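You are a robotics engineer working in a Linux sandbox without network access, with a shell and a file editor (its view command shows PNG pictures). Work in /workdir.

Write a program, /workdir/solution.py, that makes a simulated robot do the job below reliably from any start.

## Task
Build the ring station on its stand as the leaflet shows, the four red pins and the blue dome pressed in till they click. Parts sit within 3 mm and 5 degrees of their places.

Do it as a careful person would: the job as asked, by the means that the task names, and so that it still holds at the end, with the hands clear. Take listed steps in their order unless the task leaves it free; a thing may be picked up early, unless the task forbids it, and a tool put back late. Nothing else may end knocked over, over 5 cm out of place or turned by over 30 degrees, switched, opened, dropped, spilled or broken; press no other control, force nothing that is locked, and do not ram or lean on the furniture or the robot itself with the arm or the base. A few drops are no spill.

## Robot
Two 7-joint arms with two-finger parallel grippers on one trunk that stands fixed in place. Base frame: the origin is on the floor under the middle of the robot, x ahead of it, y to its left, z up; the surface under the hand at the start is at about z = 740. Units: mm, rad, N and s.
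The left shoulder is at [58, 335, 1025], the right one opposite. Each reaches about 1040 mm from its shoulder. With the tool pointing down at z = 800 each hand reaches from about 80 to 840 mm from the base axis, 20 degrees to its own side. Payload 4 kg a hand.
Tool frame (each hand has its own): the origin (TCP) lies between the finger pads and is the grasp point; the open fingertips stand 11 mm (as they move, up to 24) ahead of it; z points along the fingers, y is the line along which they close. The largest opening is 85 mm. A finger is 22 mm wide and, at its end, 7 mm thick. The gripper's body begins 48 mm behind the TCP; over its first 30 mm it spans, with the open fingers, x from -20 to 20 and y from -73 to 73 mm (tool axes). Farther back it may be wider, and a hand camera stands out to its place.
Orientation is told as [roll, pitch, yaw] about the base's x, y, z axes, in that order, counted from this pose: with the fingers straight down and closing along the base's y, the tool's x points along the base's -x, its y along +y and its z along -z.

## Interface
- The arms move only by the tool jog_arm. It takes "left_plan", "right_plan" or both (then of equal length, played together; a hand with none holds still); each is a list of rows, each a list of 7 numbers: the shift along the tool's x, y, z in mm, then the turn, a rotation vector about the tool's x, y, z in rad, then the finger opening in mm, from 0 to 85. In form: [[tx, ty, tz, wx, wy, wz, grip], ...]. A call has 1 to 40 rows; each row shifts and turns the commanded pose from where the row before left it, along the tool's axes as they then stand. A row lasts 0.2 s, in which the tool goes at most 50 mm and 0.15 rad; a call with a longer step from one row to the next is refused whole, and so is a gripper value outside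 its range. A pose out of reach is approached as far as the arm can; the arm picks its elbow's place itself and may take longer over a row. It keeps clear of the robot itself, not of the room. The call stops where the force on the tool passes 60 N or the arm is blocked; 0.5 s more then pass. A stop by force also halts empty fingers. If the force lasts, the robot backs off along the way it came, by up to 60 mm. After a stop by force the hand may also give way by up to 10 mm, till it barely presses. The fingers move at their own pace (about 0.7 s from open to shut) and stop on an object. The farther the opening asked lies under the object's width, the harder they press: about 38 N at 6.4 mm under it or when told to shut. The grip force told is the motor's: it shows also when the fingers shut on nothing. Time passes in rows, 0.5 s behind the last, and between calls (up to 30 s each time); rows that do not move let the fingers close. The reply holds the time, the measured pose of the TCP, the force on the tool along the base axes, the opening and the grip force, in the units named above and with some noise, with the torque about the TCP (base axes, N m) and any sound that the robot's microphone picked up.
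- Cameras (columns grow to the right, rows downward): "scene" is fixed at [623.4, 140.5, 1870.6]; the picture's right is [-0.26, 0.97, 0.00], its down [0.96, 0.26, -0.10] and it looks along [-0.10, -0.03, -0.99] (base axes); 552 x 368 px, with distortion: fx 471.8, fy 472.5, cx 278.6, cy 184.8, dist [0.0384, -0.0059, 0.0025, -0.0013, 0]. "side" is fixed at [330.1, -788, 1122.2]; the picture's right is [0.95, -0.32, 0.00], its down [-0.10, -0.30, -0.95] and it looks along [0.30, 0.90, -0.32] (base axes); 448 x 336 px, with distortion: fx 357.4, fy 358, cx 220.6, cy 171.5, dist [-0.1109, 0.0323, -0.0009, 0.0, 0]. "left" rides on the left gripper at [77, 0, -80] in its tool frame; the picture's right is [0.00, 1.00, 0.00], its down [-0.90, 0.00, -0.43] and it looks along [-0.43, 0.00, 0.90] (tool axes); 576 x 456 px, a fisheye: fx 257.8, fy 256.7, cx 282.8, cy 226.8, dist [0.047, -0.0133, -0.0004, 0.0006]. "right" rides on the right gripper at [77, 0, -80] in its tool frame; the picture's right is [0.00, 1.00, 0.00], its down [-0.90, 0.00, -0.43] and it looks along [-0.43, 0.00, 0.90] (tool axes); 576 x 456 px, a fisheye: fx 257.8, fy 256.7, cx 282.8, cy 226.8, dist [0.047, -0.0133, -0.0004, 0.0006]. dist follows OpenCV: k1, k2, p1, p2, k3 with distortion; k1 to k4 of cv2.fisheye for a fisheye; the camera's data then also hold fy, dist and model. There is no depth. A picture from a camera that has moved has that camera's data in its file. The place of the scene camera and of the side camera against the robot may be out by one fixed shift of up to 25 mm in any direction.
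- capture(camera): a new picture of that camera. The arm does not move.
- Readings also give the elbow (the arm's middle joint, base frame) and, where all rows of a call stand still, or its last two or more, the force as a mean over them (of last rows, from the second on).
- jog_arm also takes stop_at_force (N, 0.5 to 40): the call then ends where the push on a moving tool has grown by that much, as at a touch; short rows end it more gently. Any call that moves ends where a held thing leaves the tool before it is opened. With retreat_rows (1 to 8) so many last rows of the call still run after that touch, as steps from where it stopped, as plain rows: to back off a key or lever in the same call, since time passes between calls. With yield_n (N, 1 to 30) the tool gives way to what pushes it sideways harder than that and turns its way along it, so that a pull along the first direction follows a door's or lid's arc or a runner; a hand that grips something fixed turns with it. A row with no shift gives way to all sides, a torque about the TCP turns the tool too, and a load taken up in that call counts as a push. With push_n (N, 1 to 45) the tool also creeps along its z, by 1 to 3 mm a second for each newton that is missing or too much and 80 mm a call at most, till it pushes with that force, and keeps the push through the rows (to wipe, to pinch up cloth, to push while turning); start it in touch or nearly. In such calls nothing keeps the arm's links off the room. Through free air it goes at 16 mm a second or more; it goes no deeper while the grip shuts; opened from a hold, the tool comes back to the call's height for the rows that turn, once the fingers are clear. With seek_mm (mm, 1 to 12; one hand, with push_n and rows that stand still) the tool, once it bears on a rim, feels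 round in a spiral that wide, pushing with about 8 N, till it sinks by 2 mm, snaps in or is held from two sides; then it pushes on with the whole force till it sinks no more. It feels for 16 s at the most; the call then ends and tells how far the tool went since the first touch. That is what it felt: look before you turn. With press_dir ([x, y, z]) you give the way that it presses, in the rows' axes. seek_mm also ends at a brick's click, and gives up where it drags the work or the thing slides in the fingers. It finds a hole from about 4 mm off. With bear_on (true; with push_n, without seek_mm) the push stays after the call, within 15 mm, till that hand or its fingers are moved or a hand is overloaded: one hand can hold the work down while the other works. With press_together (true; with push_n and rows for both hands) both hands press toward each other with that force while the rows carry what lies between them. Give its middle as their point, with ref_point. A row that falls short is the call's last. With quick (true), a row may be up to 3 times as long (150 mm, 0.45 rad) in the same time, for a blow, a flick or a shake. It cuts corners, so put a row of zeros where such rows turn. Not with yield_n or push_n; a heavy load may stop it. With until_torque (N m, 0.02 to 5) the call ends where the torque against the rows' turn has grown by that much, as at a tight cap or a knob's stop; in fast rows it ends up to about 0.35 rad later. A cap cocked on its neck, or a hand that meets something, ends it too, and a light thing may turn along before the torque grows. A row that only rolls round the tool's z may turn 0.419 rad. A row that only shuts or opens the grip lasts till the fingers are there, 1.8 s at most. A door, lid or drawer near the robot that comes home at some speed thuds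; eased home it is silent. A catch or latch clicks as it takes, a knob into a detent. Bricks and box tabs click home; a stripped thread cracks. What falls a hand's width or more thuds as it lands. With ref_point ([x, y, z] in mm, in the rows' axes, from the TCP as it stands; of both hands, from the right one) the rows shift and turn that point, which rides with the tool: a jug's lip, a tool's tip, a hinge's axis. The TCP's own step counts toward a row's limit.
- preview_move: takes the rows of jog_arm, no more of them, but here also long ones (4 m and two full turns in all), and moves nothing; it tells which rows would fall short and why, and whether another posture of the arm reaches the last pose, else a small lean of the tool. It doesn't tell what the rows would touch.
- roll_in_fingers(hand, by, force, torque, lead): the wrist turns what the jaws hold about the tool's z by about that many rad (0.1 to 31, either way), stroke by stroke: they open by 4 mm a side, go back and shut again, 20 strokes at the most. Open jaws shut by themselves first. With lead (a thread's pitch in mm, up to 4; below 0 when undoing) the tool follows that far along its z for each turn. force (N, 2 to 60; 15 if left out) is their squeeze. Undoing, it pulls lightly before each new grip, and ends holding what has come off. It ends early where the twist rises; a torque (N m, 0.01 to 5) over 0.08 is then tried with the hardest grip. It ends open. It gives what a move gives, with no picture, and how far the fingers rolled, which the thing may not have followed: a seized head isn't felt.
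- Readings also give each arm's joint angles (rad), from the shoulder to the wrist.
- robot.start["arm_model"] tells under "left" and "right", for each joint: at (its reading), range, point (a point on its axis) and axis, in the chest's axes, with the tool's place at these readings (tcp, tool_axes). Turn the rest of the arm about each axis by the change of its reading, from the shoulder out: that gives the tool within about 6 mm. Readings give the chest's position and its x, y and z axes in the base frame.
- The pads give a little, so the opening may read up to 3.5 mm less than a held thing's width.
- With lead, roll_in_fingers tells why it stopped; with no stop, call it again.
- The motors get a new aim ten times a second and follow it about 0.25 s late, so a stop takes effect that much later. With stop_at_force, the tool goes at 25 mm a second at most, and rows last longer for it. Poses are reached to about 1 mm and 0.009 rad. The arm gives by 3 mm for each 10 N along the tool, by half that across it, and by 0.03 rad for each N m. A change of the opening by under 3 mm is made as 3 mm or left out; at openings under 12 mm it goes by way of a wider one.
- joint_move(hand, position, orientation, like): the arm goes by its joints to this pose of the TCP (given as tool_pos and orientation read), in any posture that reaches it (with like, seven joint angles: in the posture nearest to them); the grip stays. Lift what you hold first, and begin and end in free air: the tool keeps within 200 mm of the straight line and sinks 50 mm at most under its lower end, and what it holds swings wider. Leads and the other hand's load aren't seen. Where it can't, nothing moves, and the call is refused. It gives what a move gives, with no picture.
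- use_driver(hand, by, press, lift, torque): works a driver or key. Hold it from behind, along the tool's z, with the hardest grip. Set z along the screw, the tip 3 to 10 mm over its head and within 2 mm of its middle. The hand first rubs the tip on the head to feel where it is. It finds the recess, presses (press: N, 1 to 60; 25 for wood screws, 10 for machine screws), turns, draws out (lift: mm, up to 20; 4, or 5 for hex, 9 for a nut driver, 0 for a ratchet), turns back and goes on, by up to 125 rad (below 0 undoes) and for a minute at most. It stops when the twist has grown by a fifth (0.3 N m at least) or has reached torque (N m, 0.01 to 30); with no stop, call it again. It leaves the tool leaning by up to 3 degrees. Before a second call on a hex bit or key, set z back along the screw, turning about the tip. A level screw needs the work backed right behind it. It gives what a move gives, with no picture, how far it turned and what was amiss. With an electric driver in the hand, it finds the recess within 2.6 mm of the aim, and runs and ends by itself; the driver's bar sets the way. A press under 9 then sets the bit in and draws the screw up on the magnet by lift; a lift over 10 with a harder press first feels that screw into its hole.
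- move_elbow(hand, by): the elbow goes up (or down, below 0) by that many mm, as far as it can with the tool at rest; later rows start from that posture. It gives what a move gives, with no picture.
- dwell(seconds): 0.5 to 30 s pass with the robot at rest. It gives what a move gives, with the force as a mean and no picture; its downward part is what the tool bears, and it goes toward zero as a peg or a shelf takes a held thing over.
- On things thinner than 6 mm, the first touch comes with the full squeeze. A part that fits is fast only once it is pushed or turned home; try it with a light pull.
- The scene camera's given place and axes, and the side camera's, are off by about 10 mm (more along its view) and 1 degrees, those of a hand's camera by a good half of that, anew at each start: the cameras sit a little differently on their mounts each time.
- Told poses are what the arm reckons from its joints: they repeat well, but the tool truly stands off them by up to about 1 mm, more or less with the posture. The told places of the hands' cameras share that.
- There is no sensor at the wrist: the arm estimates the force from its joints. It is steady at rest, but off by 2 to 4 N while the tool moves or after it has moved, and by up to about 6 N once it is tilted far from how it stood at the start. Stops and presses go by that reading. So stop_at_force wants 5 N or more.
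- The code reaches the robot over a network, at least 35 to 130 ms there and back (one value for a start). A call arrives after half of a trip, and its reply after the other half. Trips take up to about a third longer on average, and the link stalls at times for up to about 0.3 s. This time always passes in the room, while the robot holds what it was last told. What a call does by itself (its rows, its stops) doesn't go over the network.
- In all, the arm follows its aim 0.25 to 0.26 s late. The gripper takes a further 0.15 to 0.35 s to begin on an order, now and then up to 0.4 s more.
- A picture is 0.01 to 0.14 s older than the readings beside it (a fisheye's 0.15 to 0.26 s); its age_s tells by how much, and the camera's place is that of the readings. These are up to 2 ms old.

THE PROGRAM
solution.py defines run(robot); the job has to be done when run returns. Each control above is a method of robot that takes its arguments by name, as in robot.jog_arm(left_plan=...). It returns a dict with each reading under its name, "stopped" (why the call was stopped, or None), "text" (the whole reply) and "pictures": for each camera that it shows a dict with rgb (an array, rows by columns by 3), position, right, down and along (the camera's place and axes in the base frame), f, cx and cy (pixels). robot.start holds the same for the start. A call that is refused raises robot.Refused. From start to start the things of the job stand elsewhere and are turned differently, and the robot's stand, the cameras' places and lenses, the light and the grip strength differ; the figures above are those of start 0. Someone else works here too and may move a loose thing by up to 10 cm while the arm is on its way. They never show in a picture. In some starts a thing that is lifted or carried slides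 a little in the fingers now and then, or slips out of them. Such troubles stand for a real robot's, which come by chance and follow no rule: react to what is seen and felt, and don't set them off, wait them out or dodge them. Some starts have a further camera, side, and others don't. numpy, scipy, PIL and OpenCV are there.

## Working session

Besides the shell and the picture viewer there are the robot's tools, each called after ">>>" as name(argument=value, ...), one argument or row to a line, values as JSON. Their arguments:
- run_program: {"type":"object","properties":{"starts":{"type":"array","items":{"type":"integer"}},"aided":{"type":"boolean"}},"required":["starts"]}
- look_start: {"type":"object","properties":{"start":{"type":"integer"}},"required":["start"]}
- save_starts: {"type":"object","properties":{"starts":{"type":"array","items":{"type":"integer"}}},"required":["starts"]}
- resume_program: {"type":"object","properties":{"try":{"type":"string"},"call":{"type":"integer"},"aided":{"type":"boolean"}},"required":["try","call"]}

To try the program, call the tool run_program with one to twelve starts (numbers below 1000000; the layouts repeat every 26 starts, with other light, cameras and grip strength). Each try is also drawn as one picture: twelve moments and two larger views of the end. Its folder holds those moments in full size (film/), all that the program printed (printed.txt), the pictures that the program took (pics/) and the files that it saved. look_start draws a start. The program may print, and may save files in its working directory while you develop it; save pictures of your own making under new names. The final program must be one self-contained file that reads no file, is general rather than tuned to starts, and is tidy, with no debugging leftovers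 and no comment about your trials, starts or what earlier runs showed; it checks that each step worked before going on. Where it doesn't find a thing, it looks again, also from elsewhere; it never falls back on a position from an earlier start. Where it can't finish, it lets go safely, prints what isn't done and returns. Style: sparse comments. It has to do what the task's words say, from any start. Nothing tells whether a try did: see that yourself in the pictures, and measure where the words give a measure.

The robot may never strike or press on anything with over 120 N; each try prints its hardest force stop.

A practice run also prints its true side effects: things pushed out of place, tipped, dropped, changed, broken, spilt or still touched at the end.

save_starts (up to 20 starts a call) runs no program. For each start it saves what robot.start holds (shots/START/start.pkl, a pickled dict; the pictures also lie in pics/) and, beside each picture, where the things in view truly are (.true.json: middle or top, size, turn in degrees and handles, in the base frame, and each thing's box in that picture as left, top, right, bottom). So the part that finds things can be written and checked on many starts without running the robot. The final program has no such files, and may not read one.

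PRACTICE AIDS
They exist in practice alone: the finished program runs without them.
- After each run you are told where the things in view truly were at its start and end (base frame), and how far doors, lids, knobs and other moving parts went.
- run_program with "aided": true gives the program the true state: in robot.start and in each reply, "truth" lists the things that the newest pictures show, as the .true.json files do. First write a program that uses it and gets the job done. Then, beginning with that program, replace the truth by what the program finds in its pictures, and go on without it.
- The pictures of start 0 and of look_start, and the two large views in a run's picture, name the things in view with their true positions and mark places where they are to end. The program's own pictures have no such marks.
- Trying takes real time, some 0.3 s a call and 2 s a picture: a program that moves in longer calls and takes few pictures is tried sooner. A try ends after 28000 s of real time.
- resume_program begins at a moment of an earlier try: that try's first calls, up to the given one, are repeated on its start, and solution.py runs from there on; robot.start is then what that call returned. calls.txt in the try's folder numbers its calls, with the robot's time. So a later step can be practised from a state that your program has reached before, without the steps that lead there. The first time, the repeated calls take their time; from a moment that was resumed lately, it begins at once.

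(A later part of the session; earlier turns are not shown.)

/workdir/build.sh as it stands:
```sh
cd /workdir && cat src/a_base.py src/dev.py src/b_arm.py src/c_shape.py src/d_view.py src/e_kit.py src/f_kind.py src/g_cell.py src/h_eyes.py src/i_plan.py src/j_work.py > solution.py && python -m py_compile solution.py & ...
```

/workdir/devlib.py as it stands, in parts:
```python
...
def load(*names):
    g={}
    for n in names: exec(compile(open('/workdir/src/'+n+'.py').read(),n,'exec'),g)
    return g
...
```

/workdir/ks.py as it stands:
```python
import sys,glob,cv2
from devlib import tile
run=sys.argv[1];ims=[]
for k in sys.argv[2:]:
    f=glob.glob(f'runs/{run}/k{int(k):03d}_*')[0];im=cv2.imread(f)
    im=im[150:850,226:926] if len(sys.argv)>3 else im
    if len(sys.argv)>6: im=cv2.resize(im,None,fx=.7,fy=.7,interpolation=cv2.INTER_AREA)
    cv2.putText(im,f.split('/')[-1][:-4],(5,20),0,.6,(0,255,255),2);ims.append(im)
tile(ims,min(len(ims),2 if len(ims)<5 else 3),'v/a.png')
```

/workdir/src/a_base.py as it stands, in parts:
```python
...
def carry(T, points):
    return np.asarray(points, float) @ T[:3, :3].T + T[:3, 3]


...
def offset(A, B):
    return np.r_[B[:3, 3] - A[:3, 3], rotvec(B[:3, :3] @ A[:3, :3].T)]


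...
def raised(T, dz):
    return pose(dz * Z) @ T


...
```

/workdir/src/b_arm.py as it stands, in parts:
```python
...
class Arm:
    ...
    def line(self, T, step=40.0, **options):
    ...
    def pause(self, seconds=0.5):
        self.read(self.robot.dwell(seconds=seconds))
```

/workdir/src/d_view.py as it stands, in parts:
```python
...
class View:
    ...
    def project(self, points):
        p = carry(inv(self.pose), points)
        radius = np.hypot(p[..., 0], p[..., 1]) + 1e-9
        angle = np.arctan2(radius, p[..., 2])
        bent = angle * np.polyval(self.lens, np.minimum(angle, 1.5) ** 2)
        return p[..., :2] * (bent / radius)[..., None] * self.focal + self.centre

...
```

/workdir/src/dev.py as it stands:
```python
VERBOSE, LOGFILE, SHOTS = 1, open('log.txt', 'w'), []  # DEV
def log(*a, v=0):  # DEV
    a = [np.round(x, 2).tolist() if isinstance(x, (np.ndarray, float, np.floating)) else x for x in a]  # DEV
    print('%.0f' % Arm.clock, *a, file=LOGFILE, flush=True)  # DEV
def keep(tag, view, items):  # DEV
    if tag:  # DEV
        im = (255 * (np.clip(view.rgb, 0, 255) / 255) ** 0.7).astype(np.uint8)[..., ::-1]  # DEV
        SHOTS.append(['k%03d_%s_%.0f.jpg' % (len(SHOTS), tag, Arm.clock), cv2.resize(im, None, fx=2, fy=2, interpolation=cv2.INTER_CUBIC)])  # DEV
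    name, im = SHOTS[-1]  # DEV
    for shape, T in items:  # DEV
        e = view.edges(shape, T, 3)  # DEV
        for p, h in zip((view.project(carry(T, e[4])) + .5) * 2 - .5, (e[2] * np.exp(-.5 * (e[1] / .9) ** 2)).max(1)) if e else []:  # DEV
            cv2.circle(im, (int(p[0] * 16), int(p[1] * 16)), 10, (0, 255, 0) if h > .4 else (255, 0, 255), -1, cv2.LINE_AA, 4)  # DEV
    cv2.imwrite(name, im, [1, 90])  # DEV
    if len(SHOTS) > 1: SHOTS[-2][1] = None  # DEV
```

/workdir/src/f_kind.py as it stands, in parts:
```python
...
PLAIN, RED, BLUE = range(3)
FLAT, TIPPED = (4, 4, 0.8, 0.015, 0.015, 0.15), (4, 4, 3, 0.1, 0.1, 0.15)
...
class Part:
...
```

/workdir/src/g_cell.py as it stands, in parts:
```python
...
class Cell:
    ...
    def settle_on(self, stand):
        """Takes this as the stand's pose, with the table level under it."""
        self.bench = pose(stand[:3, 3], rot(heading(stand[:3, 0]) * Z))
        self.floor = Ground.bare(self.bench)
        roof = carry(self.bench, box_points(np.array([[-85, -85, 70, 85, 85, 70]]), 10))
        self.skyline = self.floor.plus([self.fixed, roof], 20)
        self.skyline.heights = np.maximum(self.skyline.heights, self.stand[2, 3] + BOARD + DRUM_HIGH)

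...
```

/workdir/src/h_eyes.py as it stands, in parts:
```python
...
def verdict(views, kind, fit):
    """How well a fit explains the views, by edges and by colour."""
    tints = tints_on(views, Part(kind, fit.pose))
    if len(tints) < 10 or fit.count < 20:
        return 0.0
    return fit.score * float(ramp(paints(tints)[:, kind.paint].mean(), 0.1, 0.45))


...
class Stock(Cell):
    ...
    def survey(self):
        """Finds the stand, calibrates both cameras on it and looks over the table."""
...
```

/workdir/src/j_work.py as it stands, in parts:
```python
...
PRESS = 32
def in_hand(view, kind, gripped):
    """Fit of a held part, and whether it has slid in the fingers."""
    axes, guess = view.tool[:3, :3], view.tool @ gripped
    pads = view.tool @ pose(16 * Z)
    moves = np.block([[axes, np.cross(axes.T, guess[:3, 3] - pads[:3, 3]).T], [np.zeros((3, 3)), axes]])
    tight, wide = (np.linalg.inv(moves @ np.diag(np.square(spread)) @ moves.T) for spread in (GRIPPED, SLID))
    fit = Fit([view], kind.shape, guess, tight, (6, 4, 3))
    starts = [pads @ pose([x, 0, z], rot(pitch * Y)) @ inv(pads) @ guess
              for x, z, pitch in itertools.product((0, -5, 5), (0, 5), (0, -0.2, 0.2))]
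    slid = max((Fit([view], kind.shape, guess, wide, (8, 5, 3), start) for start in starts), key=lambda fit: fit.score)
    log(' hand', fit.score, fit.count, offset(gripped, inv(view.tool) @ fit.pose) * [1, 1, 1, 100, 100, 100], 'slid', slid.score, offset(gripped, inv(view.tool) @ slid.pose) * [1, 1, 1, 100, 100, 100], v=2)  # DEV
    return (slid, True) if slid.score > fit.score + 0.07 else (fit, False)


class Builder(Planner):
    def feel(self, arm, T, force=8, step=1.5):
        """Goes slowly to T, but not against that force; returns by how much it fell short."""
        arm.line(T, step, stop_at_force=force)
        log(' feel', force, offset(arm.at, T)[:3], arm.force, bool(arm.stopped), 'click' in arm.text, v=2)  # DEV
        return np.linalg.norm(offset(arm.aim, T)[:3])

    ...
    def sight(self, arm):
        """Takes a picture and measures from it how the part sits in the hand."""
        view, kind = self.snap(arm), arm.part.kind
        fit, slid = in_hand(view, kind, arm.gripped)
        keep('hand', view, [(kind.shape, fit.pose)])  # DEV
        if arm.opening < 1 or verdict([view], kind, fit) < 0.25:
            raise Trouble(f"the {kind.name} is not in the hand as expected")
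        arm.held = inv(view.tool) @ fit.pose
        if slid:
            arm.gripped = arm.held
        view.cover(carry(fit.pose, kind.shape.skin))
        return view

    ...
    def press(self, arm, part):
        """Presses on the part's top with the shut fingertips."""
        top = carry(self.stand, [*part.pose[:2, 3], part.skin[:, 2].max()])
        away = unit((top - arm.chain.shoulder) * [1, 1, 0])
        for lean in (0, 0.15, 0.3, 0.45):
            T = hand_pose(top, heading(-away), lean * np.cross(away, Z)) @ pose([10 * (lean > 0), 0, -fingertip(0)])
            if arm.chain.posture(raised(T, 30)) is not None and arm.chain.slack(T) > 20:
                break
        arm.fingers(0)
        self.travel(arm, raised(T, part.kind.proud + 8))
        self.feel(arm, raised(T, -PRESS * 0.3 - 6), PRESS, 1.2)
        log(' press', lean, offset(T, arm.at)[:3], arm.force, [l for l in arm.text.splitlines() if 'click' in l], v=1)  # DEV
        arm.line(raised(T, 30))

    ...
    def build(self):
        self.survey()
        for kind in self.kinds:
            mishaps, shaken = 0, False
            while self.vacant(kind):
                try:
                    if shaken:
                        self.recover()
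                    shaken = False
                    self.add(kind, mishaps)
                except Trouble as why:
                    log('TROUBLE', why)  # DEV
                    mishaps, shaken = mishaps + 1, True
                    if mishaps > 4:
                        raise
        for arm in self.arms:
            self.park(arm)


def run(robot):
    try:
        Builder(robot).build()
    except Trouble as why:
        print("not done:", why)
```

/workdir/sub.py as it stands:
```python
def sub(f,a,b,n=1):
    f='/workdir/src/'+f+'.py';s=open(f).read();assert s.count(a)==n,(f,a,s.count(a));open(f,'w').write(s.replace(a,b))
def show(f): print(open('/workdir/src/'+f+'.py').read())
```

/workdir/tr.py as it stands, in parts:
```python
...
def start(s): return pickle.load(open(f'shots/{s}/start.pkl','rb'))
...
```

```bash
cd /workdir && cat > lg.sh <<'EOF'
# usage: lg.sh run from to [regex to drop]
awk -v a=$2 -v b=$3 '$1+0>=a && $1+0<=b' runs/$1/log.txt | grep -v -E "${4:-^zzz}" | sed -E 's/([0-9]\.[0-9])[0-9]([],])/\1\2/g; s/, / /g' | cut -c1-170
EOF
for r in 1 6 13; do echo == $r; grep -E "TROUBLE|refused|travel|detour|lost|wiggle" runs/014_start$r/log.txt | cut -c1-200; done; sh lg.sh 014_start6 430 1200 "stand|found"
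```

```text
== 1
237 refused 2 it found no way there; nothing moved [0.84, 1.09, -0.29, 0.67, 0.48, 1.6, 0.21] [0.25, 0.86, 0.0, 0.96, -0.17, 1.08, -2.54]
409  wiggle [1.1, 0.5, -11.2] [-3.9, -2.4, 9.5] None
427 refused 2 it found no way there; nothing moved [0.23, 0.94, 0.01, 1.27, 0.53, 1.3, -2.33] [0.81, 1.21, 0.0, 0.67, 0.81, 1.82, 0.99]
458  wiggle [0.71, 0.53, -0.2] [-0.2, -0.7, 9.9] None
471  wiggle [0.4, 0.75, -0.2] [-1.3, -0.7, 8.8] None
485  wiggle [1.07, 0.87, -0.3] [-2.0, -0.5, 9.7] None
486 TROUBLE the red pin did not go onto its place
588 refused 2 it found no way there; nothing moved [-0.52, 0.71, -0.06, 1.85, -0.83, 0.81, -0.7] [0.04, 0.74, 0.0, 1.79, -1.87, 0.63, 2.42]
651 detour right [602.18, -74.23, 866.15]
682  wiggle [0.45, 0.3, -0.3] [-2.8, -0.5, 9.8] None
696  wiggle [0.9, 0.4, -0.2] [-2.4, -1.8, 9.3] None
715  wiggle [0.91, 0.66, -0.1] [-0.8, -2.2, 9.2] None
717 TROUBLE the red pin did not go onto its place
822 travel failed right False [0.18, 0.74, -0.01, 1.35, -0.0, 1.06, 0.28] [0.71, 0.64, 0.0, 1.55, -0.0, 0.95, -0.71] stopped (right hand): the held thing left the tool; the commanded pose is now the m
822 TROUBLE a move was stopped: stopped (right hand): the held thing left the tool; the commanded pose is now the measured one
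895 TROUBLE found no way to take the red pin
941 TROUBLE found no way to take the red pin
== 6
419 refused 2 it found no way there; nothing moved [0.54, 1.14, -0.01, 0.74, -0.62, 1.36, 1.81] [-0.04, 1.06, 0.0, 0.93, -0.79, 1.74, -0.91]
444  wiggle [0.71, -0.28, -0.2] [-0.6, 0.8, 9.9] None
457  wiggle [0.52, 0.08, -0.3] [-0.8, -0.9, 9.6] None
470  wiggle [0.63, 0.05, -0.2] [2.1, 0.8, 9.6] None
472 TROUBLE the red pin did not go onto its place
500 detour left [589.29, 134.66, 865.09]
553 TROUBLE the red pin does not lie as expected
618 TROUBLE the red pin is not in the hand as expected
726 lost red pin [401.22, -2.12, 745.94] 0.2 0.12
738 refused 2 it found no way there; nothing moved [0.25, 0.83, -0.05, 1.6, -0.7, 1.22, 2.44] [0.12, 1.08, 0.0, 0.73, -0.78, 1.5, -1.3]
798 refused 2 it found no way there; nothing moved [1.18, 0.76, 0.06, 1.58, 0.6, 1.11, -2.28] [0.96, 1.15, 0.0, 0.71, 1.01, 1.34, 1.38]
857 TROUBLE the fingers did not get hold of the spoke cross
862 lost spoke cross [698.02, 505.21, 750.85] 0.09 0.02
862 TROUBLE the spoke cross does not lie as expected
908 TROUBLE the drum is not in the hand as expected
913 travel failed left True [0.82, 0.68, 0.07, 1.74, -0.06, 0.72, 0.06] [0.77, 0.62, 0.0, 1.7, 0.0, 0.82, 0.02] stopped in row 9 (left hand): the held thing left the tool; the commanded pose is now th
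913 TROUBLE a move was stopped: stopped in row 9 (left hand): the held thing left the tool; the commanded pose is now the measured one
1017 TROUBLE found no way to take the drum
1060 TROUBLE found no way to take the drum
1103 TROUBLE found no way to take the drum
== 13
125 TROUBLE the fingers did not get hold of the grey beam
130 lost grey beam [558.97, 231.95, 756.04] 0.03 0.0
130 TROUBLE the grey beam does not lie as expected
146 travel failed left False [0.48, 0.79, 0.02, 1.11, -0.01, 1.24, 0.51] [0.58, 0.81, 0.0, 1.02, 0.0, 1.31, 0.2] stopped (left hand): the held thing left the tool; the commanded pose is now the measur
146 TROUBLE a move was stopped: stopped (left hand): the held thing left the tool; the commanded pose is now the measured one
323 TROUBLE found no way to take the grey beam
367 TROUBLE found no way to take the grey beam
430  hand 0.66 103 [-1.1 0.0 -0.5 -0.0 -0.5 -0.0] slid 0.72 [-3.6 0.0 2.5 -0.0 -11.4 0.2]
430  miss [1.6 0.1 -47.4 0.5 0.1 -0.0]
433  hand 0.67 103 [-1.2 0.0 -0.2 -0.0 -1.1 0.0] slid 0.74 [-2.6 0.0 2.3 -0.0 0.8 0.2]
433  miss [1.9 2.9 -37.4 -1.1 0.4 0.2]
436  hand 0.7 105 [-0.1 0.0 -0.0 0.0 -0.9 -0.1] slid 0.72 [-1.8 0.0 1.7 -0.0 -5.7 -0.2]
436  miss [0.2 -0.2 -37.0 0.7 -0.2 0.1]
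439  feel 12 [-0.5 0.0 -19.1] [0.8 -0.6 3.5] True False
444  wiggle [0.7 -0.2 -0.2] [-0.6 0.8 9.9] None
446  hand 0.68 105 [-0.2 -0.1 -0.0 0.0 -1.3 -0.6] slid 0.7 [0.2 -0.0 -0.8 0.0 -5.7 -1.5]
446  miss [-0.3 -0.4 -38.8 -0.0 -0.7 -1.0]
449  hand 0.67 105 [-0.1 -0.1 -0.1 0.0 -1.0 -0.5] slid 0.7 [-1.8 -0.0 1.0 0.0 -12.8 -1.2]
449  miss [-0.5 0.2 -37.5 0.1 -0.1 0.5]
452  feel 12 [-0.2 -0.4 -15.4] [-1.2 1.0 3.6] True False
457  wiggle [0.5 0.0 -0.3] [-0.8 -0.9 9.6] None
459  hand 0.68 105 [-0.2 -0.1 -0.2 0.1 -0.9 -0.7] slid 0.74 [0.9 -0.0 -2.4 0.0 -2.4 -1.9]
459  miss [0.5 -0.4 -42.4 -0.3 -0.2 -0.2]
462  hand 0.68 105 [-0.1 -0.1 -0.2 0.0 -0.8 -0.6] slid 0.71 [1.2 -0.0 -2.7 0.0 -2.5 -1.5]
462  miss [-0.3 0.2 -37.4 0.4 0.5 -0.0]
466  feel 12 [-0.4 -0.1 -14.5] [2.5 -0.2 2.9] True False
470  wiggle [0.6 0.0 -0.2] [2.1 0.8 9.6] None
472 TROUBLE the red pin did not go onto its place
486  feel 8 [0.1 -0.0 -1.2] [0.0 -1.6 2.4] False False
491 plan red pin left cost 0.62 g 9 from [535.9 -120.1 775.2] [0.5 0.0 -0.8] 25.75 to [588.8 133.8 831.9] [-0.4 -0.7 -0.5]
499  feel 8 [-0.0 -0.3 -1.0] [-1.1 -1.3 2.4] False False
500  took [0.3 -0.2 -0.1] opening 13.7 29.8 [-1.1 -0.6 3.1]
500 detour left [589.2 134.6 865.0]
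512  hand 0.68 105 [0.1 0.0 0.1 -0.0 -0.3 0.0] slid 0.75 [-0.7 0.0 1.7 -0.0 1.6 0.1]
512  miss [0.9 0.1 -46.1 0.1 -0.1 -0.1]
514  hand 0.67 105 [0.2 0.0 0.0 -0.0 -0.2 0.1] slid 0.75 [-0.4 0.0 1.1 -0.0 3.1 0.1]
514  miss [0.0 0.9 -37.4 -2.8 1.6 -0.0]
517  hand 0.69 105 [-0.0 0.0 0.1 0.0 -1.3 -0.0] slid 0.76 [-0.7 0.0 1.5 -0.0 -0.4 -0.4]
517  miss [0.2 0.4 -37.8 1.4 -0.9 0.0]
522  feel 12 [0.1 0.7 -2.5] [-0.7 -1.0 6.2] False False
525  placed 0.2 0.13 [-0.0 0.0 -0.8 -0.3 -0.4 0.0]
539  feel 32 [0.1 2.8 -16.0] [-6.2 0.9 29.6] False False
539  press 0 [-0.1 -2.8 0.4] [-6.2 0.9 29.6] []
541  placed 0.76 0.76 [-0.0 0.1 -0.5 -0.2 1.5 -0.0]
541 plan red pin right cost 4.11 g 9 from [648.7 -368.2 776.1] [0.5 0.2 -0.7] 21.75 to [546.6 22.6 831.9] [0.4 -0.7 -0.5]
553 TROUBLE the red pin does not lie as expected
556 plan red pin right cost 3.84 g 1 from [738.8 -361.9 773.7] [-0.0 0.0 -1.0] 25.75 to [394.4 -3.2 764.5] [0.0 0.0 -1.0]
572  feel 8 [0.0 0.1 0.0] [-0.5 1.7 0.7] False False
574  took [-0.9 1.3 -0.5] opening 13.7 29.8 [-0.1 1.7 1.1]
581  hand 0.68 117 [-0.4 0.1 0.5 -0.0 -0.2 0.0] slid 0.72 [-1.3 0.1 1.8 -0.0 -3.5 0.2]
584  feel 8 [0.0 -0.0 -0.3] [-0.9 0.5 2.6] False False
587 plan red pin left cost 0.69 g 6 from [392.9 -7.2 766.7] [0.4 0.3 -0.8] 25.75 to [648.2 -17.0 832.4] [0.8 -0.0 -0.5]
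602  feel 8 [-0.0 -0.0 -0.1] [-1.1 0.6 1.5] False False
603  took [1.5 3.1 -0.7] opening 14.1 29.7 [-1.2 0.6 1.6]
618  hand 0.68 64 [-1.8 0.1 -0.7 -0.0 4.5 -0.2] slid 0.85 [0.1 0.0 1.9 0.0 31.4 0.6]
618 TROUBLE the red pin is not in the hand as expected
634  feel 8 [0.1 0.3 -0.8] [1.6 0.5 1.9] False False
639 plan red pin right cost 5.98 g 9 from [646.8 -365.9 775.9] [0.5 0.2 -0.8] 18.75 to [546.6 22.6 831.9] [0.4 -0.7 -0.5]
657  feel 8 [-0.1 0.1 0.3] [2.0 -0.3 1.1] False False
658  took [1.8 -1.6 1.4] opening 14.1 29.1 [1.9 -0.4 1.0]
669  hand 0.76 108 [-0.6 0.1 0.3 -0.0 -2.0 0.5] slid 0.79 [-2.9 0.2 2.8 -0.0 -8.3 1.2]
669  miss [-0.4 0.2 -47.1 1.8 1.5 -0.0]
672  hand 0.77 108 [-0.6 0.1 0.3 -0.0 -2.2 0.5] slid 0.8 [-1.6 0.1 1.9 -0.0 1.2 1.1]
672  miss [0.3 -0.4 -37.1 -0.0 -0.3 0.0]
676  feel 12 [0.1 0.5 -2.1] [-0.3 0.4 3.7] False False
680  placed 0.18 0.18 [-0.1 -0.0 1.9 -0.5 0.2 0.0]
694  feel 32 [-1.1 -0.0 -16.0] [-5.6 -4.6 26.1] False False
694  press 0 [1.1 0.0 0.4] [-5.6 -4.6 26.1] []
696  placed 0.66 0.66 [-0.1 -0.1 -0.4 -0.2 1.0 -0.0]
696 plan red pin right cost 4.48 g 8 from [830.6 -402.6 766.3] [0.3 0.4 -0.8] 25.75 to [400.1 -0.1 766.5] [-0.2 0.4 -0.8]
710  feel 8 [-0.7 -0.1 0.2] [0.6 1.5 0.5] False False
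712  took [0.3 0.1 0.1] opening 14.1 29.6 [0.8 1.7 0.9]
720  hand 0.73 105 [-1.5 -0.0 -0.1 -0.0 -2.1 0.1] slid 0.78 [-2.7 0.0 1.1 -0.0 -4.9 0.2]
723  feel 8 [-0.2 -0.3 -6.4] [-0.8 0.0 2.2] True False
726 lost red pin [401.2 -2.1 745.9] 0.2 0.12
726 plan red pin right cost 4.77 g 13 from [407.0 -25.0 766.3] [-0.4 0.5 -0.7] 18.75 to [674.0 -35.8 834.9] [-0.1 0.6 -0.7]
735  feel 8 [-0.0 0.5 0.2] [-1.2 1.0 2.4] False False
736  took [-0.3 0.3 -0.1] opening 13.7 30.0 [-1.3 1.3 2.5]
752  hand 0.77 101 [-0.7 0.1 -0.0 -0.1 0.7 0.4] slid 0.81 [-1.6 0.0 1.1 -0.0 3.5 1.2]
752  miss [0.4 0.3 -47.1 1.0 -0.3 0.4]
755  hand 0.77 101 [-0.7 0.1 -0.1 -0.0 1.0 0.3] slid 0.81 [-1.7 0.1 1.2 -0.0 4.5 0.8]
755  miss [-0.6 -0.1 -37.3 0.6 0.4 0.3]
759  feel 12 [-0.2 0.1 -1.9] [1.0 1.6 4.9] False False
763  placed 0.25 0.23 [-0.0 -0.0 1.8 -0.3 0.1 -0.0]
777  feel 32 [-0.4 -0.6 -16.0] [-7.7 -3.5 22.6] False False
777  press 0 [0.4 0.6 0.4] [-7.7 -3.5 22.6] []
779  placed 0.68 0.68 [0.1 0.0 -0.5 -1.0 2.0 0.0]
779 plan red pin right cost 0.73 g 9 from [399.6 13.8 766.3] [0.4 -0.4 -0.8] 25.75 to [672.4 104.7 832.4] [0.7 -0.4 -0.5]
795  feel 8 [-0.2 0.4 0.2] [0.9 1.2 0.1] False False
797  took [0.0 -0.6 -0.0] opening 13.7 29.6 [0.5 0.9 0.2]
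812  hand 0.7 106 [-0.3 0.1 -0.1 -0.0 -0.9 -0.1] slid 0.75 [0.1 0.1 -0.7 -0.0 -3.9 -0.3]
812  miss [-0.1 -0.6 -46.7 0.9 0.3 0.1]
815  hand 0.68 107 [-0.2 0.1 -0.2 -0.0 -0.8 -0.0] slid 0.72 [0.4 0.1 -1.2 -0.0 -4.0 -0.1]
815  miss [0.0 0.1 -37.4 -0.2 0.5 0.1]
820  feel 12 [-0.7 0.6 -1.8] [0.7 -0.4 2.1] False False
823  placed 0.29 0.29 [-0.0 -0.0 -1.0 -0.3 -0.4 0.0]
838  feel 32 [-4.5 -1.8 -29.4] [-3.0 -3.9 29.0] False False
838  press 0.3 [4.5 1.8 13.8] [-3.0 -3.9 29.0] []
840  placed 0.0 0.0 [0.0 0.0 0.0 0.0 0.0 0.0]
840 plan spoke cross left cost 1.36 g 0 from [672.3 492.4 771.5] [-0.0 -0.0 -1.0] 28.0 to [594.5 49.9 805.8] [0.0 0.0 -1.0]
853  feel 8 [0.3 -0.8 -2.5] [0.5 0.3 2.7] False False
855  took [0.1 -0.7 0.5] opening 0.0 22.7 [0.4 1.2 2.4]
857 TROUBLE the fingers did not get hold of the spoke cross
860 plan spoke cross left cost 1.11 g 0 from [672.5 491.7 771.7] [-0.0 -0.0 -1.0] 28.0 to [593.3 50.3 805.3] [0.0 0.0 -1.0]
862 lost spoke cross [698.0 505.2 750.8] 0.09 0.02
862 TROUBLE the spoke cross does not lie as expected
864 plan spoke cross left cost 1.07 g 0 from [629.8 540.7 764.2] [-0.0 0.0 -1.0] 28.0 to [593.3 50.3 805.3] [0.0 0.0 -1.0]
870  feel 8 [0.1 -0.1 -2.4] [0.8 -0.2 4.3] False False
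872  took [0.1 0.1 0.1] opening 15.6 30.0 [0.9 -0.2 4.5]
877  hand 0.78 368 [0.6 0.0 -0.5 -0.2 0.0 -0.2] slid 0.79 [0.6 0.0 -0.5 -0.2 -0.0 -0.2]
877  miss [1.1 -1.0 -61.0 -0.1 0.1 -0.4]
880  hand 0.78 368 [0.6 0.0 -0.4 -0.2 0.1 -0.2] slid 0.78 [0.6 0.0 -0.5 -0.2 0.0 -0.2]
880  miss [-0.7 0.1 -51.0 -0.3 0.2 0.3]
888  feel 12 [0.6 -0.2 -1.8] [-0.1 1.3 5.7] False False
891  placed 0.87 0.87 [-0.0 -0.3 -0.4 0.0 0.0 0.1]
891 plan drum left cost 0.03 g 0 from [542.2 464.5 773.4] [0.0 0.0 -1.0] 51.99 to [623.0 50.1 819.4] [0.0 0.0 -1.0]
902  feel 8 [0.5 -0.4 -0.8] [0.4 1.8 2.8] False False
904  took [-0.4 -0.6 1.6] opening 39.9 29.8 [0.3 1.7 3.0]
908  hand 0.74 246 [0.1 0.0 0.5 -0.2 1.7 0.0] slid 0.74 [0.1 0.0 0.6 -0.3 1.9 1.1]
908 TROUBLE the drum is not in the hand as expected
913 travel failed left True [0.8 0.6 0.0 1.7 -0.0 0.7 0.0] [0.7 0.6 0.0 1.7 0.0 0.8 0.0] stopped in row 9 (left hand): the held thing left the tool; the commanded pose is
913 TROUBLE a move was stopped: stopped in row 9 (left hand): the held thing left the tool; the commanded pose is now the measured one
```

```bash
cd /workdir && ls runs/014_start6/k* | xargs -n1 basename | tail -n +33 | sed 's/.jpg//' | tr '\n' ' '; sed -i 's/im=im\[150:850,226:926\] if/c=int(os.environ.get("C",350));cy=int(os.environ.get("CY",500));im=cv2.resize(im[cy-c:cy+c,576-c:576+c],(700,700),interpolation=cv2.INTER_CUBIC) if/; s/import sys,/import os,sys,/' ks.py; C=150 CY=540 python ks.py 014_start6 $(ls runs/014_start6/k*_{430,436,449,462,517,525}.jpg | sed -E 's/.*k([0-9]{3})_.*/\1/')
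```

```text
k032_pick_411 k033_hand_430 k034_hand_433 k035_hand_436 k036_hand_446 k037_hand_449 k038_hand_459 k039_hand_462 k040_down_490 k041_pick_495 k042_hand_512 k043_hand_514 k044_hand_517 k045_placed_525 k046_placed_541 k047_pick_553 k048_pick_569 k049_hand_581 k050_down_587 k051_pick_598 k052_hand_618 k053_down_637 k054_pick_652 k055_hand_669 k056_hand_672 k057_placed_680 k058_placed_696 k059_pick_706 k060_hand_720 k061_down_726 k062_pick_731 k063_hand_752 k064_hand_755 k065_placed_763 k066_placed_779 k067_pick_792 k068_hand_812 k069_hand_815 k070_placed_823 k071_placed_840 k072_pick_849 k073_pick_862 k074_pick_866 k075_hand_877 k076_hand_880 k077_placed_891 k078_pick_898 k079_hand_908 
```

View /workdir/v/a.png

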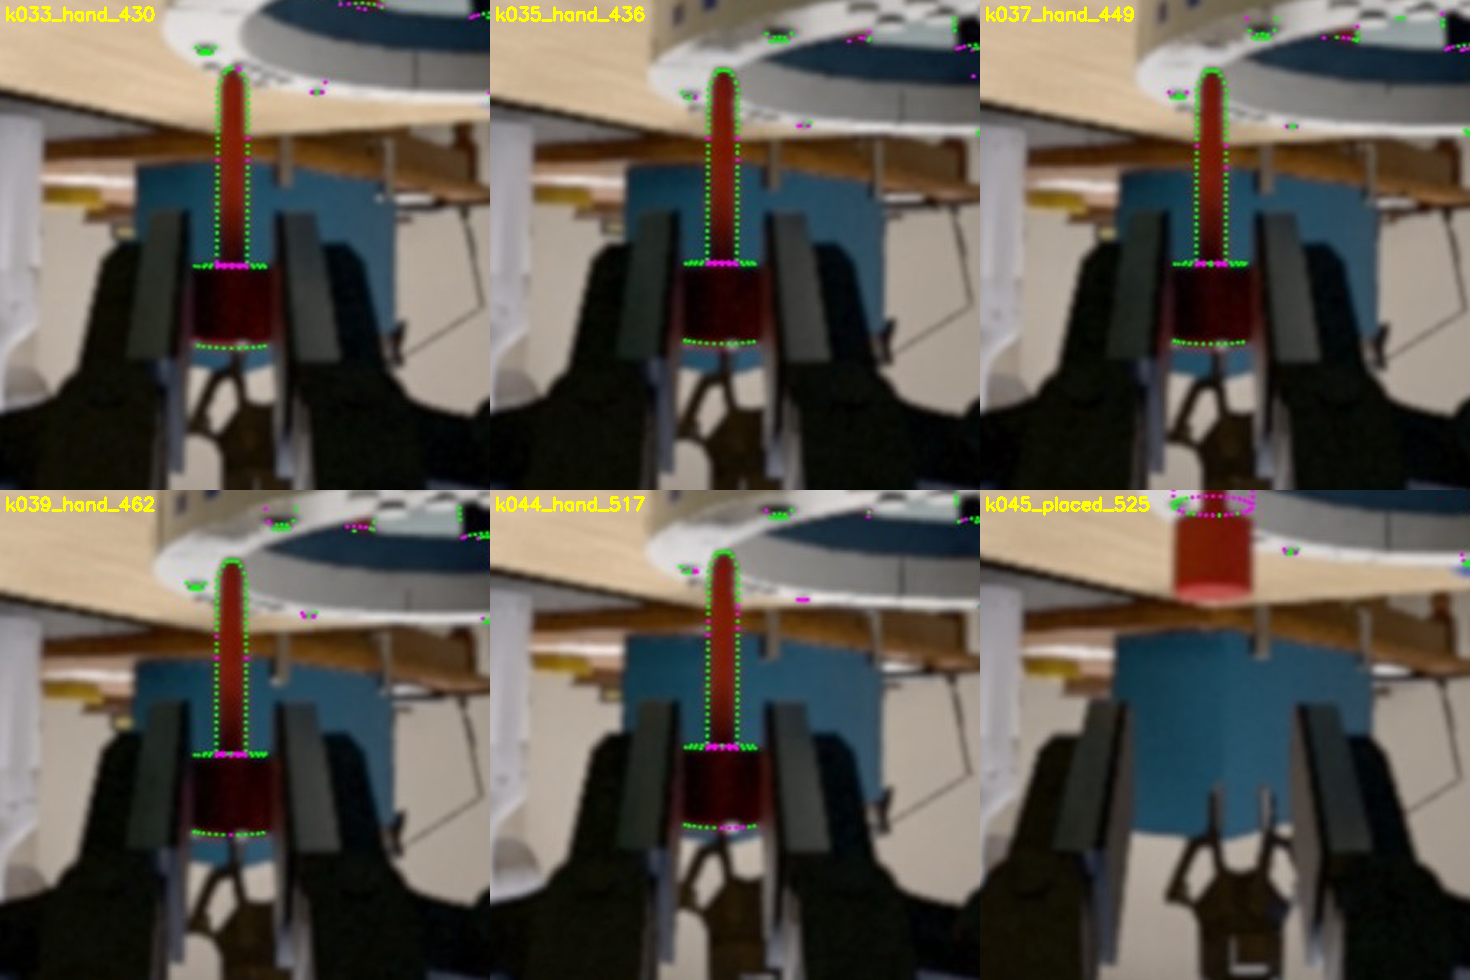

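```bash
cd /workdir && C=330 CY=480 python ks.py 014_start6 52 70 71 46 79 77; sed -n '/^5[0-9][0-9] 8[23][0-9]/p' runs/014_start6/calls.txt | head -20; sh lg.sh 014_start1 660 830 "stand|found|miss"
```

```text
668  hand 0.67 106 [-1.2 0.3 0.1 -0.1 -2.7 0.6] slid 0.75 [-2.7 0.4 2.6 -0.0 2.4 1.1]
671  hand 0.7 107 [-0.8 0.0 0.3 -0.0 -3.6 0.1] slid 0.8 [-2.3 0.1 2.0 -0.0 -9.0 0.7]
674  hand 0.7 107 [0.1 0.0 -0.0 0.0 0.2 -0.3] slid 0.74 [0.2 0.0 -0.1 -0.0 1.5 -1.0]
678  feel 12 [-0.1 -0.3 -19.8] [1.2 -0.7 -0.4] True False
682  wiggle [0.4 0.3 -0.3] [-2.8 -0.5 9.8] None
685  hand 0.75 104 [-0.1 -0.1 0.0 0.1 0.0 -0.9] slid 0.8 [-0.6 0.0 -0.1 0.0 -10.3 -2.1]
688  hand 0.74 104 [-0.1 -0.2 0.0 0.2 -0.0 -1.0] slid 0.78 [-0.3 -0.0 -0.4 0.1 -10.4 -2.3]
691  feel 12 [0.3 -0.4 -14.2] [-0.2 -0.8 1.2] True False
696  wiggle [0.9 0.4 -0.2] [-2.4 -1.8 9.3] None
699  hand 0.73 106 [0.1 -0.2 -0.0 0.2 0.4 -1.1] slid 0.76 [0.0 -0.0 -0.8 0.1 -10.6 -2.4]
701  hand 0.74 106 [0.0 -0.2 -0.0 0.2 0.4 -1.1] slid 0.77 [-0.0 -0.0 -0.7 0.1 -10.4 -2.4]
704  hand 0.74 106 [0.0 -0.2 -0.0 0.2 0.4 -1.1] slid 0.78 [-0.3 -0.0 -0.4 0.1 -10.6 -2.4]
707  hand 0.74 106 [0.0 -0.2 -0.0 0.2 0.3 -1.1] slid 0.77 [-0.2 -0.0 -0.6 0.1 -10.6 -2.6]
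711  feel 12 [-0.4 -0.9 -12.6] [-0.3 -0.4 0.9] True False
715  wiggle [0.9 0.6 -0.1] [-0.8 -2.2 9.2] None
717 TROUBLE the red pin did not go onto its place
733  feel 8 [-0.1 -0.5 0.1] [2.2 1.4 1.2] False False
736 plan red pin left cost 0.69 g 6 from [457.4 114.6 767.0] [0.0 0.5 -0.8] 25.75 to [597.6 -76.7 833.1] [0.4 -0.7 -0.5]
753  feel 8 [-1.0 0.7 -1.4] [-2.4 -1.2 0.8] False False
754  took [-1.2 0.0 -0.7] opening 14.1 36.0 [-2.5 -1.2 0.8]
766  hand 0.73 70 [-1.6 -0.0 -0.2 -0.0 0.1 -0.3] slid 0.82 [-4.2 -0.0 1.6 0.0 -7.1 -0.5]
769  hand 0.68 67 [0.7 0.0 -0.1 0.0 2.7 0.1] slid 0.8 [2.0 0.0 -0.9 -0.0 8.4 -0.3]
772  hand 0.74 67 [-0.1 0.0 0.0 -0.0 -0.4 -0.2] slid 0.79 [-0.5 0.0 -0.2 -0.0 -5.4 -0.7]
776  feel 12 [-0.3 0.4 -0.9] [0.2 0.2 5.9] False False
780  placed 0.71 0.71 [0.0 -0.3 12.0 1.0 -0.5 -0.0]
798  feel 32 [-1.0 -0.0 -16.1] [-6.7 5.9 22.6] False False
798  press 0 [1.0 0.0 0.5] [-6.7 5.9 22.6] []
800  placed 0.75 0.75 [0.0 0.0 0.2 1.8 0.1 0.0]
800 plan red pin right cost 5.37 g 18 from [637.2 -368.9 774.4] [-0.0 -0.0 -1.0] 16.97 to [445.4 0.0 764.8] [0.0 0.0 -1.0]
817  feel 8 [0.0 0.0 0.1] [-0.1 -1.0 0.7] False False
818  took [-0.1 -0.1 0.1] opening 4.8 33.1 [0.1 -1.1 0.7]
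822 travel failed right False [0.1 0.7 -0.0 1.3 -0.0 1.0 0.2] [0.7 0.6 0.0 1.5 -0.0 0.9 -0.7] stopped (right hand): the held thing left the tool; the commanded pose is no
822 TROUBLE a move was stopped: stopped (right hand): the held thing left the tool; the commanded pose is now the measured one
```

View /workdir/v/a.png

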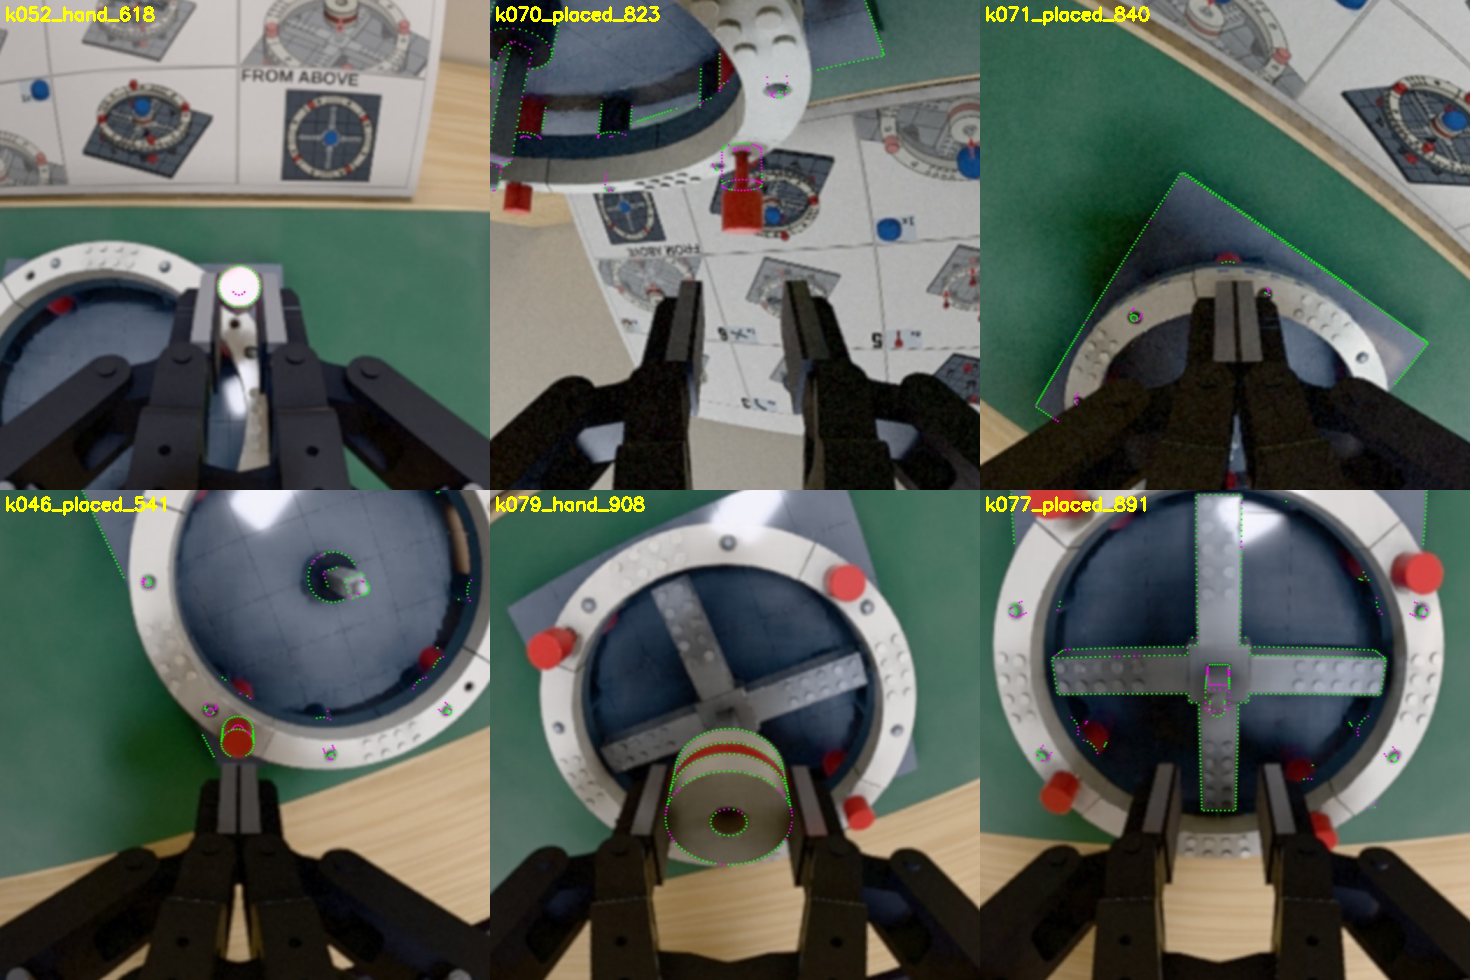

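```bash
cd /workdir && cat >> src/dev.py <<'EOF'
import pickle, glob  # DEV
def checkpoint(b):  # DEV
    b.arms[0].pause()  # DEV
    ki = b.kinds.index  # DEV
    d = dict(t=Arm.clock, start={k: v for k, v in b.robot.start.items() if k in ('arm_model', 'chest position')}, bench=b.bench, slid=b.slid, gone=b.gone,  # DEV
             loose=[(ki(p.kind), p.pose, p.spread is FLAT) for p in b.loose], placed=[(ki(p.kind), p.pose) for p in b.placed],  # DEV
             arms=[dict(mount=a.mount, stand=a.stand, balance=a.balance, aim=a.aim, grip=a.grip) for a in b.arms], at=b.arms[0].at)  # DEV
    pickle.dump(d, open('ck_%.1f.pkl' % Arm.clock, 'wb'))  # DEV
def resumed(robot):  # DEV
    t = robot.start.get('t', 0)  # DEV
    if t < 1: return None  # DEV
    files = sorted(glob.glob('/workdir/runs/*/ck_%.1f.pkl' % t))  # DEV
    d = min((pickle.load(open(f, 'rb')) for f in files[::-1]), key=lambda d: np.linalg.norm(d['at'][:3, 3] - robot.start['left_tool_pos']))  # DEV
    robot.start.update(d['start'])  # DEV
    b = Builder(robot); b.settle_on(d['bench']); b.slid, b.gone = d['slid'], d['gone']  # DEV
    b.loose = [Part(b.kinds[k], T, FLAT if f else TIPPED) for k, T, f in d['loose']]; b.placed = [Part(b.kinds[k], T) for k, T in d['placed']]  # DEV
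    for a, s in zip(b.arms, d['arms']): a.__dict__.update(s)  # DEV
    return b  # DEV
EOF
python - <<'EOF'
from sub import sub
sub('j_work','''        self.survey()
''','''        if self.bench is None:  # DEV
         self.survey()
''')
sub('j_work','''                    shaken = False
''','''                    shaken = False
                    checkpoint(self)  # DEV
''')
sub('j_work','''        Builder(robot).build()
''','''        if robot.start.get('t', 0) > 1: return resumed(robot).build()  # DEV
        Builder(robot).build()
''')
sub('j_work','''        if arm.opening < 1 or verdict([view], kind, fit) < 0.25:''','''        if arm.opening < 1 or fit.score < 0.3 or slid and kind.paint == RED:''')
sub('j_work','''    return (slid, True) if slid.score > fit.score + 0.07 else (fit, False)''','''    places = [view.project(carry(T, kind.shape.skin)) for T in (fit.pose, slid.pose)]
    apart = np.percentile(np.linalg.norm(places[0] - places[1], axis=1), 90)
    log('  apart', apart)  # DEV
    return (slid, True) if slid.score > fit.score + 0.07 and apart > 2 else (fit, False)''')
sub('j_work','''        self.feel(arm, raised(T, -PRESS * 0.3 - 6), PRESS, 1.2)
''','''        for i in range(14):  # DEV
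            arm.line(raised(arm.aim, -3), 1.5, rest=2)  # DEV
            log('   step', offset(T, arm.aim)[2], offset(T, arm.at)[:3], arm.force, [l for l in arm.text.splitlines() if not l.startswith(('left_', 'right_', 't:', 'chest'))])  # DEV
            if arm.force[2] > 38: break  # DEV
''')
EOF
sh build.sh
```

```text
1470 solution.py
```

>>> run_program(
  starts=[25,17,9,3],
)

```text
start 25: the program ran to its end; ended at 927 s after 565 calls; force stops 0; side effects: none; picture: runs/015_start25/film.png
truly, at the start (base frame, mm): grey curved beam middle [487.0, 247.0, 755.0], turned -19.0 degrees; white curved beam middle [539.0, -95.0, 756.0], turned -87.0 degrees; grey curved beam middle [575.0, 401.0, 755.0], turned 168.0 degrees; white curved beam middle [611.0, -297.0, 756.0], turned -125.0 degrees; grey curved beam middle [667.0, 291.0, 755.0], turned -89.0 degrees; white curved beam middle [428.0, -84.0, 747.0], turned -148.0 degrees; grey curved beam middle [501.0, 505.0, 755.0], turned -11.0 degrees; white curved beam middle [419.0, 53.0, 747.0], turned -74.0 degrees; spoke cross middle [757.0, 459.0, 756.0], turned 21.0 degrees; striped drum middle [427.0, 331.0, 753.0], turned -131.0 degrees; red pin middle [525.0, -241.0, 756.0], turned -160.0 degrees; red pin middle [739.0, -59.0, 756.0], turned -179.0 degrees; red pin middle [751.0, -314.0, 756.0], turned -84.0 degrees; red pin middle [742.0, -151.0, 756.0], turned -169.0 degrees; blue dome middle [785.0, -224.0, 758.0], turned -169.0 degrees; project board middle [628.0, 100.0, 762.0], turned -90.0 degrees
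truly, at the end (base frame, mm): grey curved beam middle [674.0, 151.0, 787.0], turned -44.0 degrees; white curved beam middle [695.0, 102.0, 801.0], turned -89.0 degrees; grey curved beam middle [577.0, 52.0, 787.0], turned 135.0 degrees; white curved beam middle [556.0, 101.0, 801.0], turned 91.0 degrees; grey curved beam middle [675.0, 53.0, 787.0], turned -134.0 degrees; white curved beam middle [626.0, 32.0, 801.0], turned -179.0 degrees; grey curved beam middle [576.0, 150.0, 787.0], turned 46.0 degrees; white curved beam middle [625.0, 171.0, 801.0], turned 0.0 degrees; spoke cross middle [625.0, 101.0, 788.0], turned 1.0 degrees; striped drum middle [625.0, 102.0, 807.0], turned -153.0 degrees; red pin middle [691.0, 147.0, 811.0], turned -127.0 degrees; red pin middle [671.0, 36.0, 796.0], turned -131.0 degrees; red pin middle [559.0, 56.0, 796.0], turned -115.0 degrees; red pin middle [580.0, 167.0, 810.0], turned -109.0 degrees; blue dome middle [625.0, 101.0, 831.0], turned -116.0 degrees

start 17: the program ran to its end; ended at 699 s after 391 calls; force stops 0; side effects: ring pin2 is still touched; picture: runs/015_start17/film.png
truly, at the start (base frame, mm): grey curved beam middle [548.0, 401.0, 755.0], turned 105.0 degrees; white curved beam middle [539.0, -145.0, 756.0], turned -87.0 degrees; grey curved beam middle [421.0, 153.0, 746.0], turned 136.0 degrees; white curved beam middle [596.0, -167.0, 756.0], turned 86.0 degrees; grey curved beam middle [667.0, 241.0, 755.0], turned -89.0 degrees; white curved beam middle [667.0, -143.0, 756.0], turned -89.0 degrees; grey curved beam middle [731.0, 244.0, 755.0], turned -93.0 degrees; white curved beam middle [731.0, -140.0, 756.0], turned -93.0 degrees; spoke cross middle [759.0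, 431.0, 756.0], turned -88.0 degrees; striped drum middle [466.0, 303.0, 758.0], turned 143.0 degrees; red pin middle [798.0, -234.0, 747.0], turned -7.0 degrees; red pin middle [530.0, -308.0, 756.0], turned -44.0 degrees; red pin middle [477.0, -146.0, 756.0], turned -154.0 degrees; red pin middle [437.0, -216.0, 747.0], turned -12.0 degrees; blue dome middle [507.0, -354.0, 760.0], turned -22.0 degrees
truly, at the end (base frame, mm): grey curved beam middle [672.0, 0.0, 787.0], turned -135.0 degrees; white curved beam middle [623.0, 119.0, 801.0], turned 0.0 degrees; grey curved beam middle [574.0, 1.0, 787.0], turned 135.0 degrees; white curved beam middle [692.0, 50.0, 801.0], turned -90.0 degrees; grey curved beam middle [672.0, 99.0, 787.0], turned -45.0 degrees; white curved beam middle [554.0, 50.0, 801.0], turned 90.0 degrees; grey curved beam middle [574.0, 99.0, 787.0], turned 45.0 degrees; white curved beam middle [623.0, -20.0, 801.0], turned 180.0 degrees; spoke cross middle [759.0, 431.0, 756.0], turned -88.0 degrees; striped drum middle [465.0, 303.0, 758.0], turned 143.0 degrees; red pin middle [393.0, 4.0, 747.0], turned 59.0 degrees; red pin middle [394.0, -123.0, 761.0], turned -61.0 degrees; red pin middle [689.0, 94.0, 841.0], turned 70.0 degrees; red pin middle [390.0, -126.0, 747.0], turned 120.0 degrees; blue dome middle [507.0, -354.0, 760.0], turned -22.0 degrees; ring stand middle [623.0, 50.0, 788.0], turned -90.0 degrees
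not done: the red pin is not in the hand as expected

start 9: the program ran to its end; ended at 779 s after 464 calls; force stops 0; side effects: none; picture: runs/015_start9/film.png
truly, at the start (base frame, mm): grey curved beam middle [315.0, 44.0, 746.0], turned -120.0 degrees; white curved beam middle [444.0, -253.0, 753.0], turned -5.0 degrees; grey curved beam middle [603.0, 144.0, 755.0], turned -92.0 degrees; white curved beam middle [517.0, -376.0, 756.0], turned -98.0 degrees; grey curved beam middle [516.0, 137.0, 755.0], turned -89.0 degrees; white curved beam middle [586.0, -232.0, 756.0], turned 126.0 degrees; grey curved beam middle [731.0, 143.0, 755.0], turned -93.0 degrees; white curved beam middle [731.0, -241.0, 756.0], turned -93.0 degrees; spoke cross middle [727.0, 332.0, 756.0], turned -47.0 degrees; striped drum middle [534.0, 362.0, 762.0], turned -56.0 degrees; red pin middle [645.0, -413.0, 756.0], turned -120.0 degrees; red pin middle [801.0, -442.0, 747.0], turned 159.0 degrees; red pin middle [660.0, -191.0, 756.0], turned -30.0 degrees; red pin middle [658.0, -500.0, 747.0], turned -111.0 degrees; blue dome middle [595.0, -435.0, 760.0], turned -1.0 degrees; project board middle [628.0, -50.0, 762.0], turned -90.0 degrees
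truly, at the end (base frame, mm): grey curved beam middle [672.0, -99.0, 787.0], turned -135.0 degrees; white curved beam middle [623.0, 19.0, 801.0], turned 0.0 degrees; grey curved beam middle [574.0, -1.0, 787.0], turned 45.0 degrees; white curved beam middle [554.0, -50.0, 801.0], turned 90.0 degrees; grey curved beam middle [574.0, -99.0, 787.0], turned 135.0 degrees; white curved beam middle [623.0, -119.0, 801.0], turned -180.0 degrees; grey curved beam middle [672.0, -1.0, 787.0], turned -45.0 degrees; white curved beam middle [692.0, -50.0, 801.0], turned -90.0 degrees; spoke cross middle [727.0, 332.0, 756.0], turned -47.0 degrees; striped drum middle [534.0, 362.0, 762.0], turned -56.0 degrees; red pin middle [404.0, -9.0, 747.0], turned -151.0 degrees; red pin middle [689.0, -5.0, 796.0], turned 58.0 degrees; red pin middle [391.0, 94.0, 747.0], turned 61.0 degrees; red pin middle [391.0, 94.0, 761.0], turned 61.0 degrees; blue dome middle [595.0, -435.0, 760.0], turned -1.0 degrees; ring stand middle [623.0, -50.0, 788.0], turned -90.0 degrees
not done: the red pin does not lie as expected

start 3: the program ran to its end; ended at 975 s after 596 calls; force stops 0; side effects: none; picture: runs/015_start3/film.png
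truly, at the start (base frame, mm): grey curved beam middle [631.0, 358.0, 755.0], turned -49.0 degrees; white curved beam middle [479.0, -429.0, 756.0], turned -53.0 degrees; grey curved beam middle [488.0, -23.0, 755.0], turned 82.0 degrees; white curved beam middle [603.0, -240.0, 756.0], turned -92.0 degrees; grey curved beam middle [702.0, 109.0, 755.0], turned 30.0 degrees; white curved beam middle [397.0, -278.0, 747.0], turned -112.0 degrees; grey curved beam middle [461.0, 178.0, 752.0], turned 69.0 degrees; white curved beam middle [652.0, -489.0, 752.0], turned 161.0 degrees; spoke cross middle [798.0, 285.0, 754.0], turned 35.0 degrees; striped drum middle [470.0, 308.0, 759.0], turned 162.0 degrees; red pin middle [744.0, -201.0, 756.0], turned -171.0 degrees; red pin middle [702.0, -320.0, 756.0], turned 78.0 degrees; red pin middle [764.0, -423.0, 756.0], turned 140.0 degrees; red pin middle [562.0, -219.0, 756.0], turned -169.0 degrees; blue dome middle [678.0, -199.0, 760.0], turned -137.0 degrees; project board middle [628.0, -50.0, 762.0], turned -90.0 degrees
truly, at the end (base frame, mm): grey curved beam middle [673.0, -1.0, 787.0], turned -45.0 degrees; white curved beam middle [624.0, 19.0, 801.0], turned 0.0 degrees; grey curved beam middle [574.0, -99.0, 787.0], turned 135.0 degrees; white curved beam middle [554.0, -50.0, 801.0], turned 90.0 degrees; grey curved beam middle [575.0, -1.0, 787.0], turned 45.0 degrees; white curved beam middle [692.0, -50.0, 801.0], turned -90.0 degrees; grey curved beam middle [672.0, -99.0, 787.0], turned -135.0 degrees; white curved beam middle [623.0, -119.0, 801.0], turned 180.0 degrees; spoke cross middle [624.0, -50.0, 788.0], turned 0.0 degrees; striped drum middle [469.0, 308.0, 759.0], turned 162.0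 degrees; red pin middle [690.0, -6.0, 810.0], turned 169.0 degrees; red pin middle [668.0, -117.0, 796.0], turned 131.0 degrees; red pin middle [579.0, 16.0, 796.0], turned -84.0 degrees; red pin middle [557.0, -95.0, 796.0], turned 94.0 degrees; blue dome middle [678.0, -199.0, 760.0], turned -137.0 degrees; ring stand middle [623.0, -50.0, 788.0], turned -90.0 degrees
not done: the fingers met something at the drum
```

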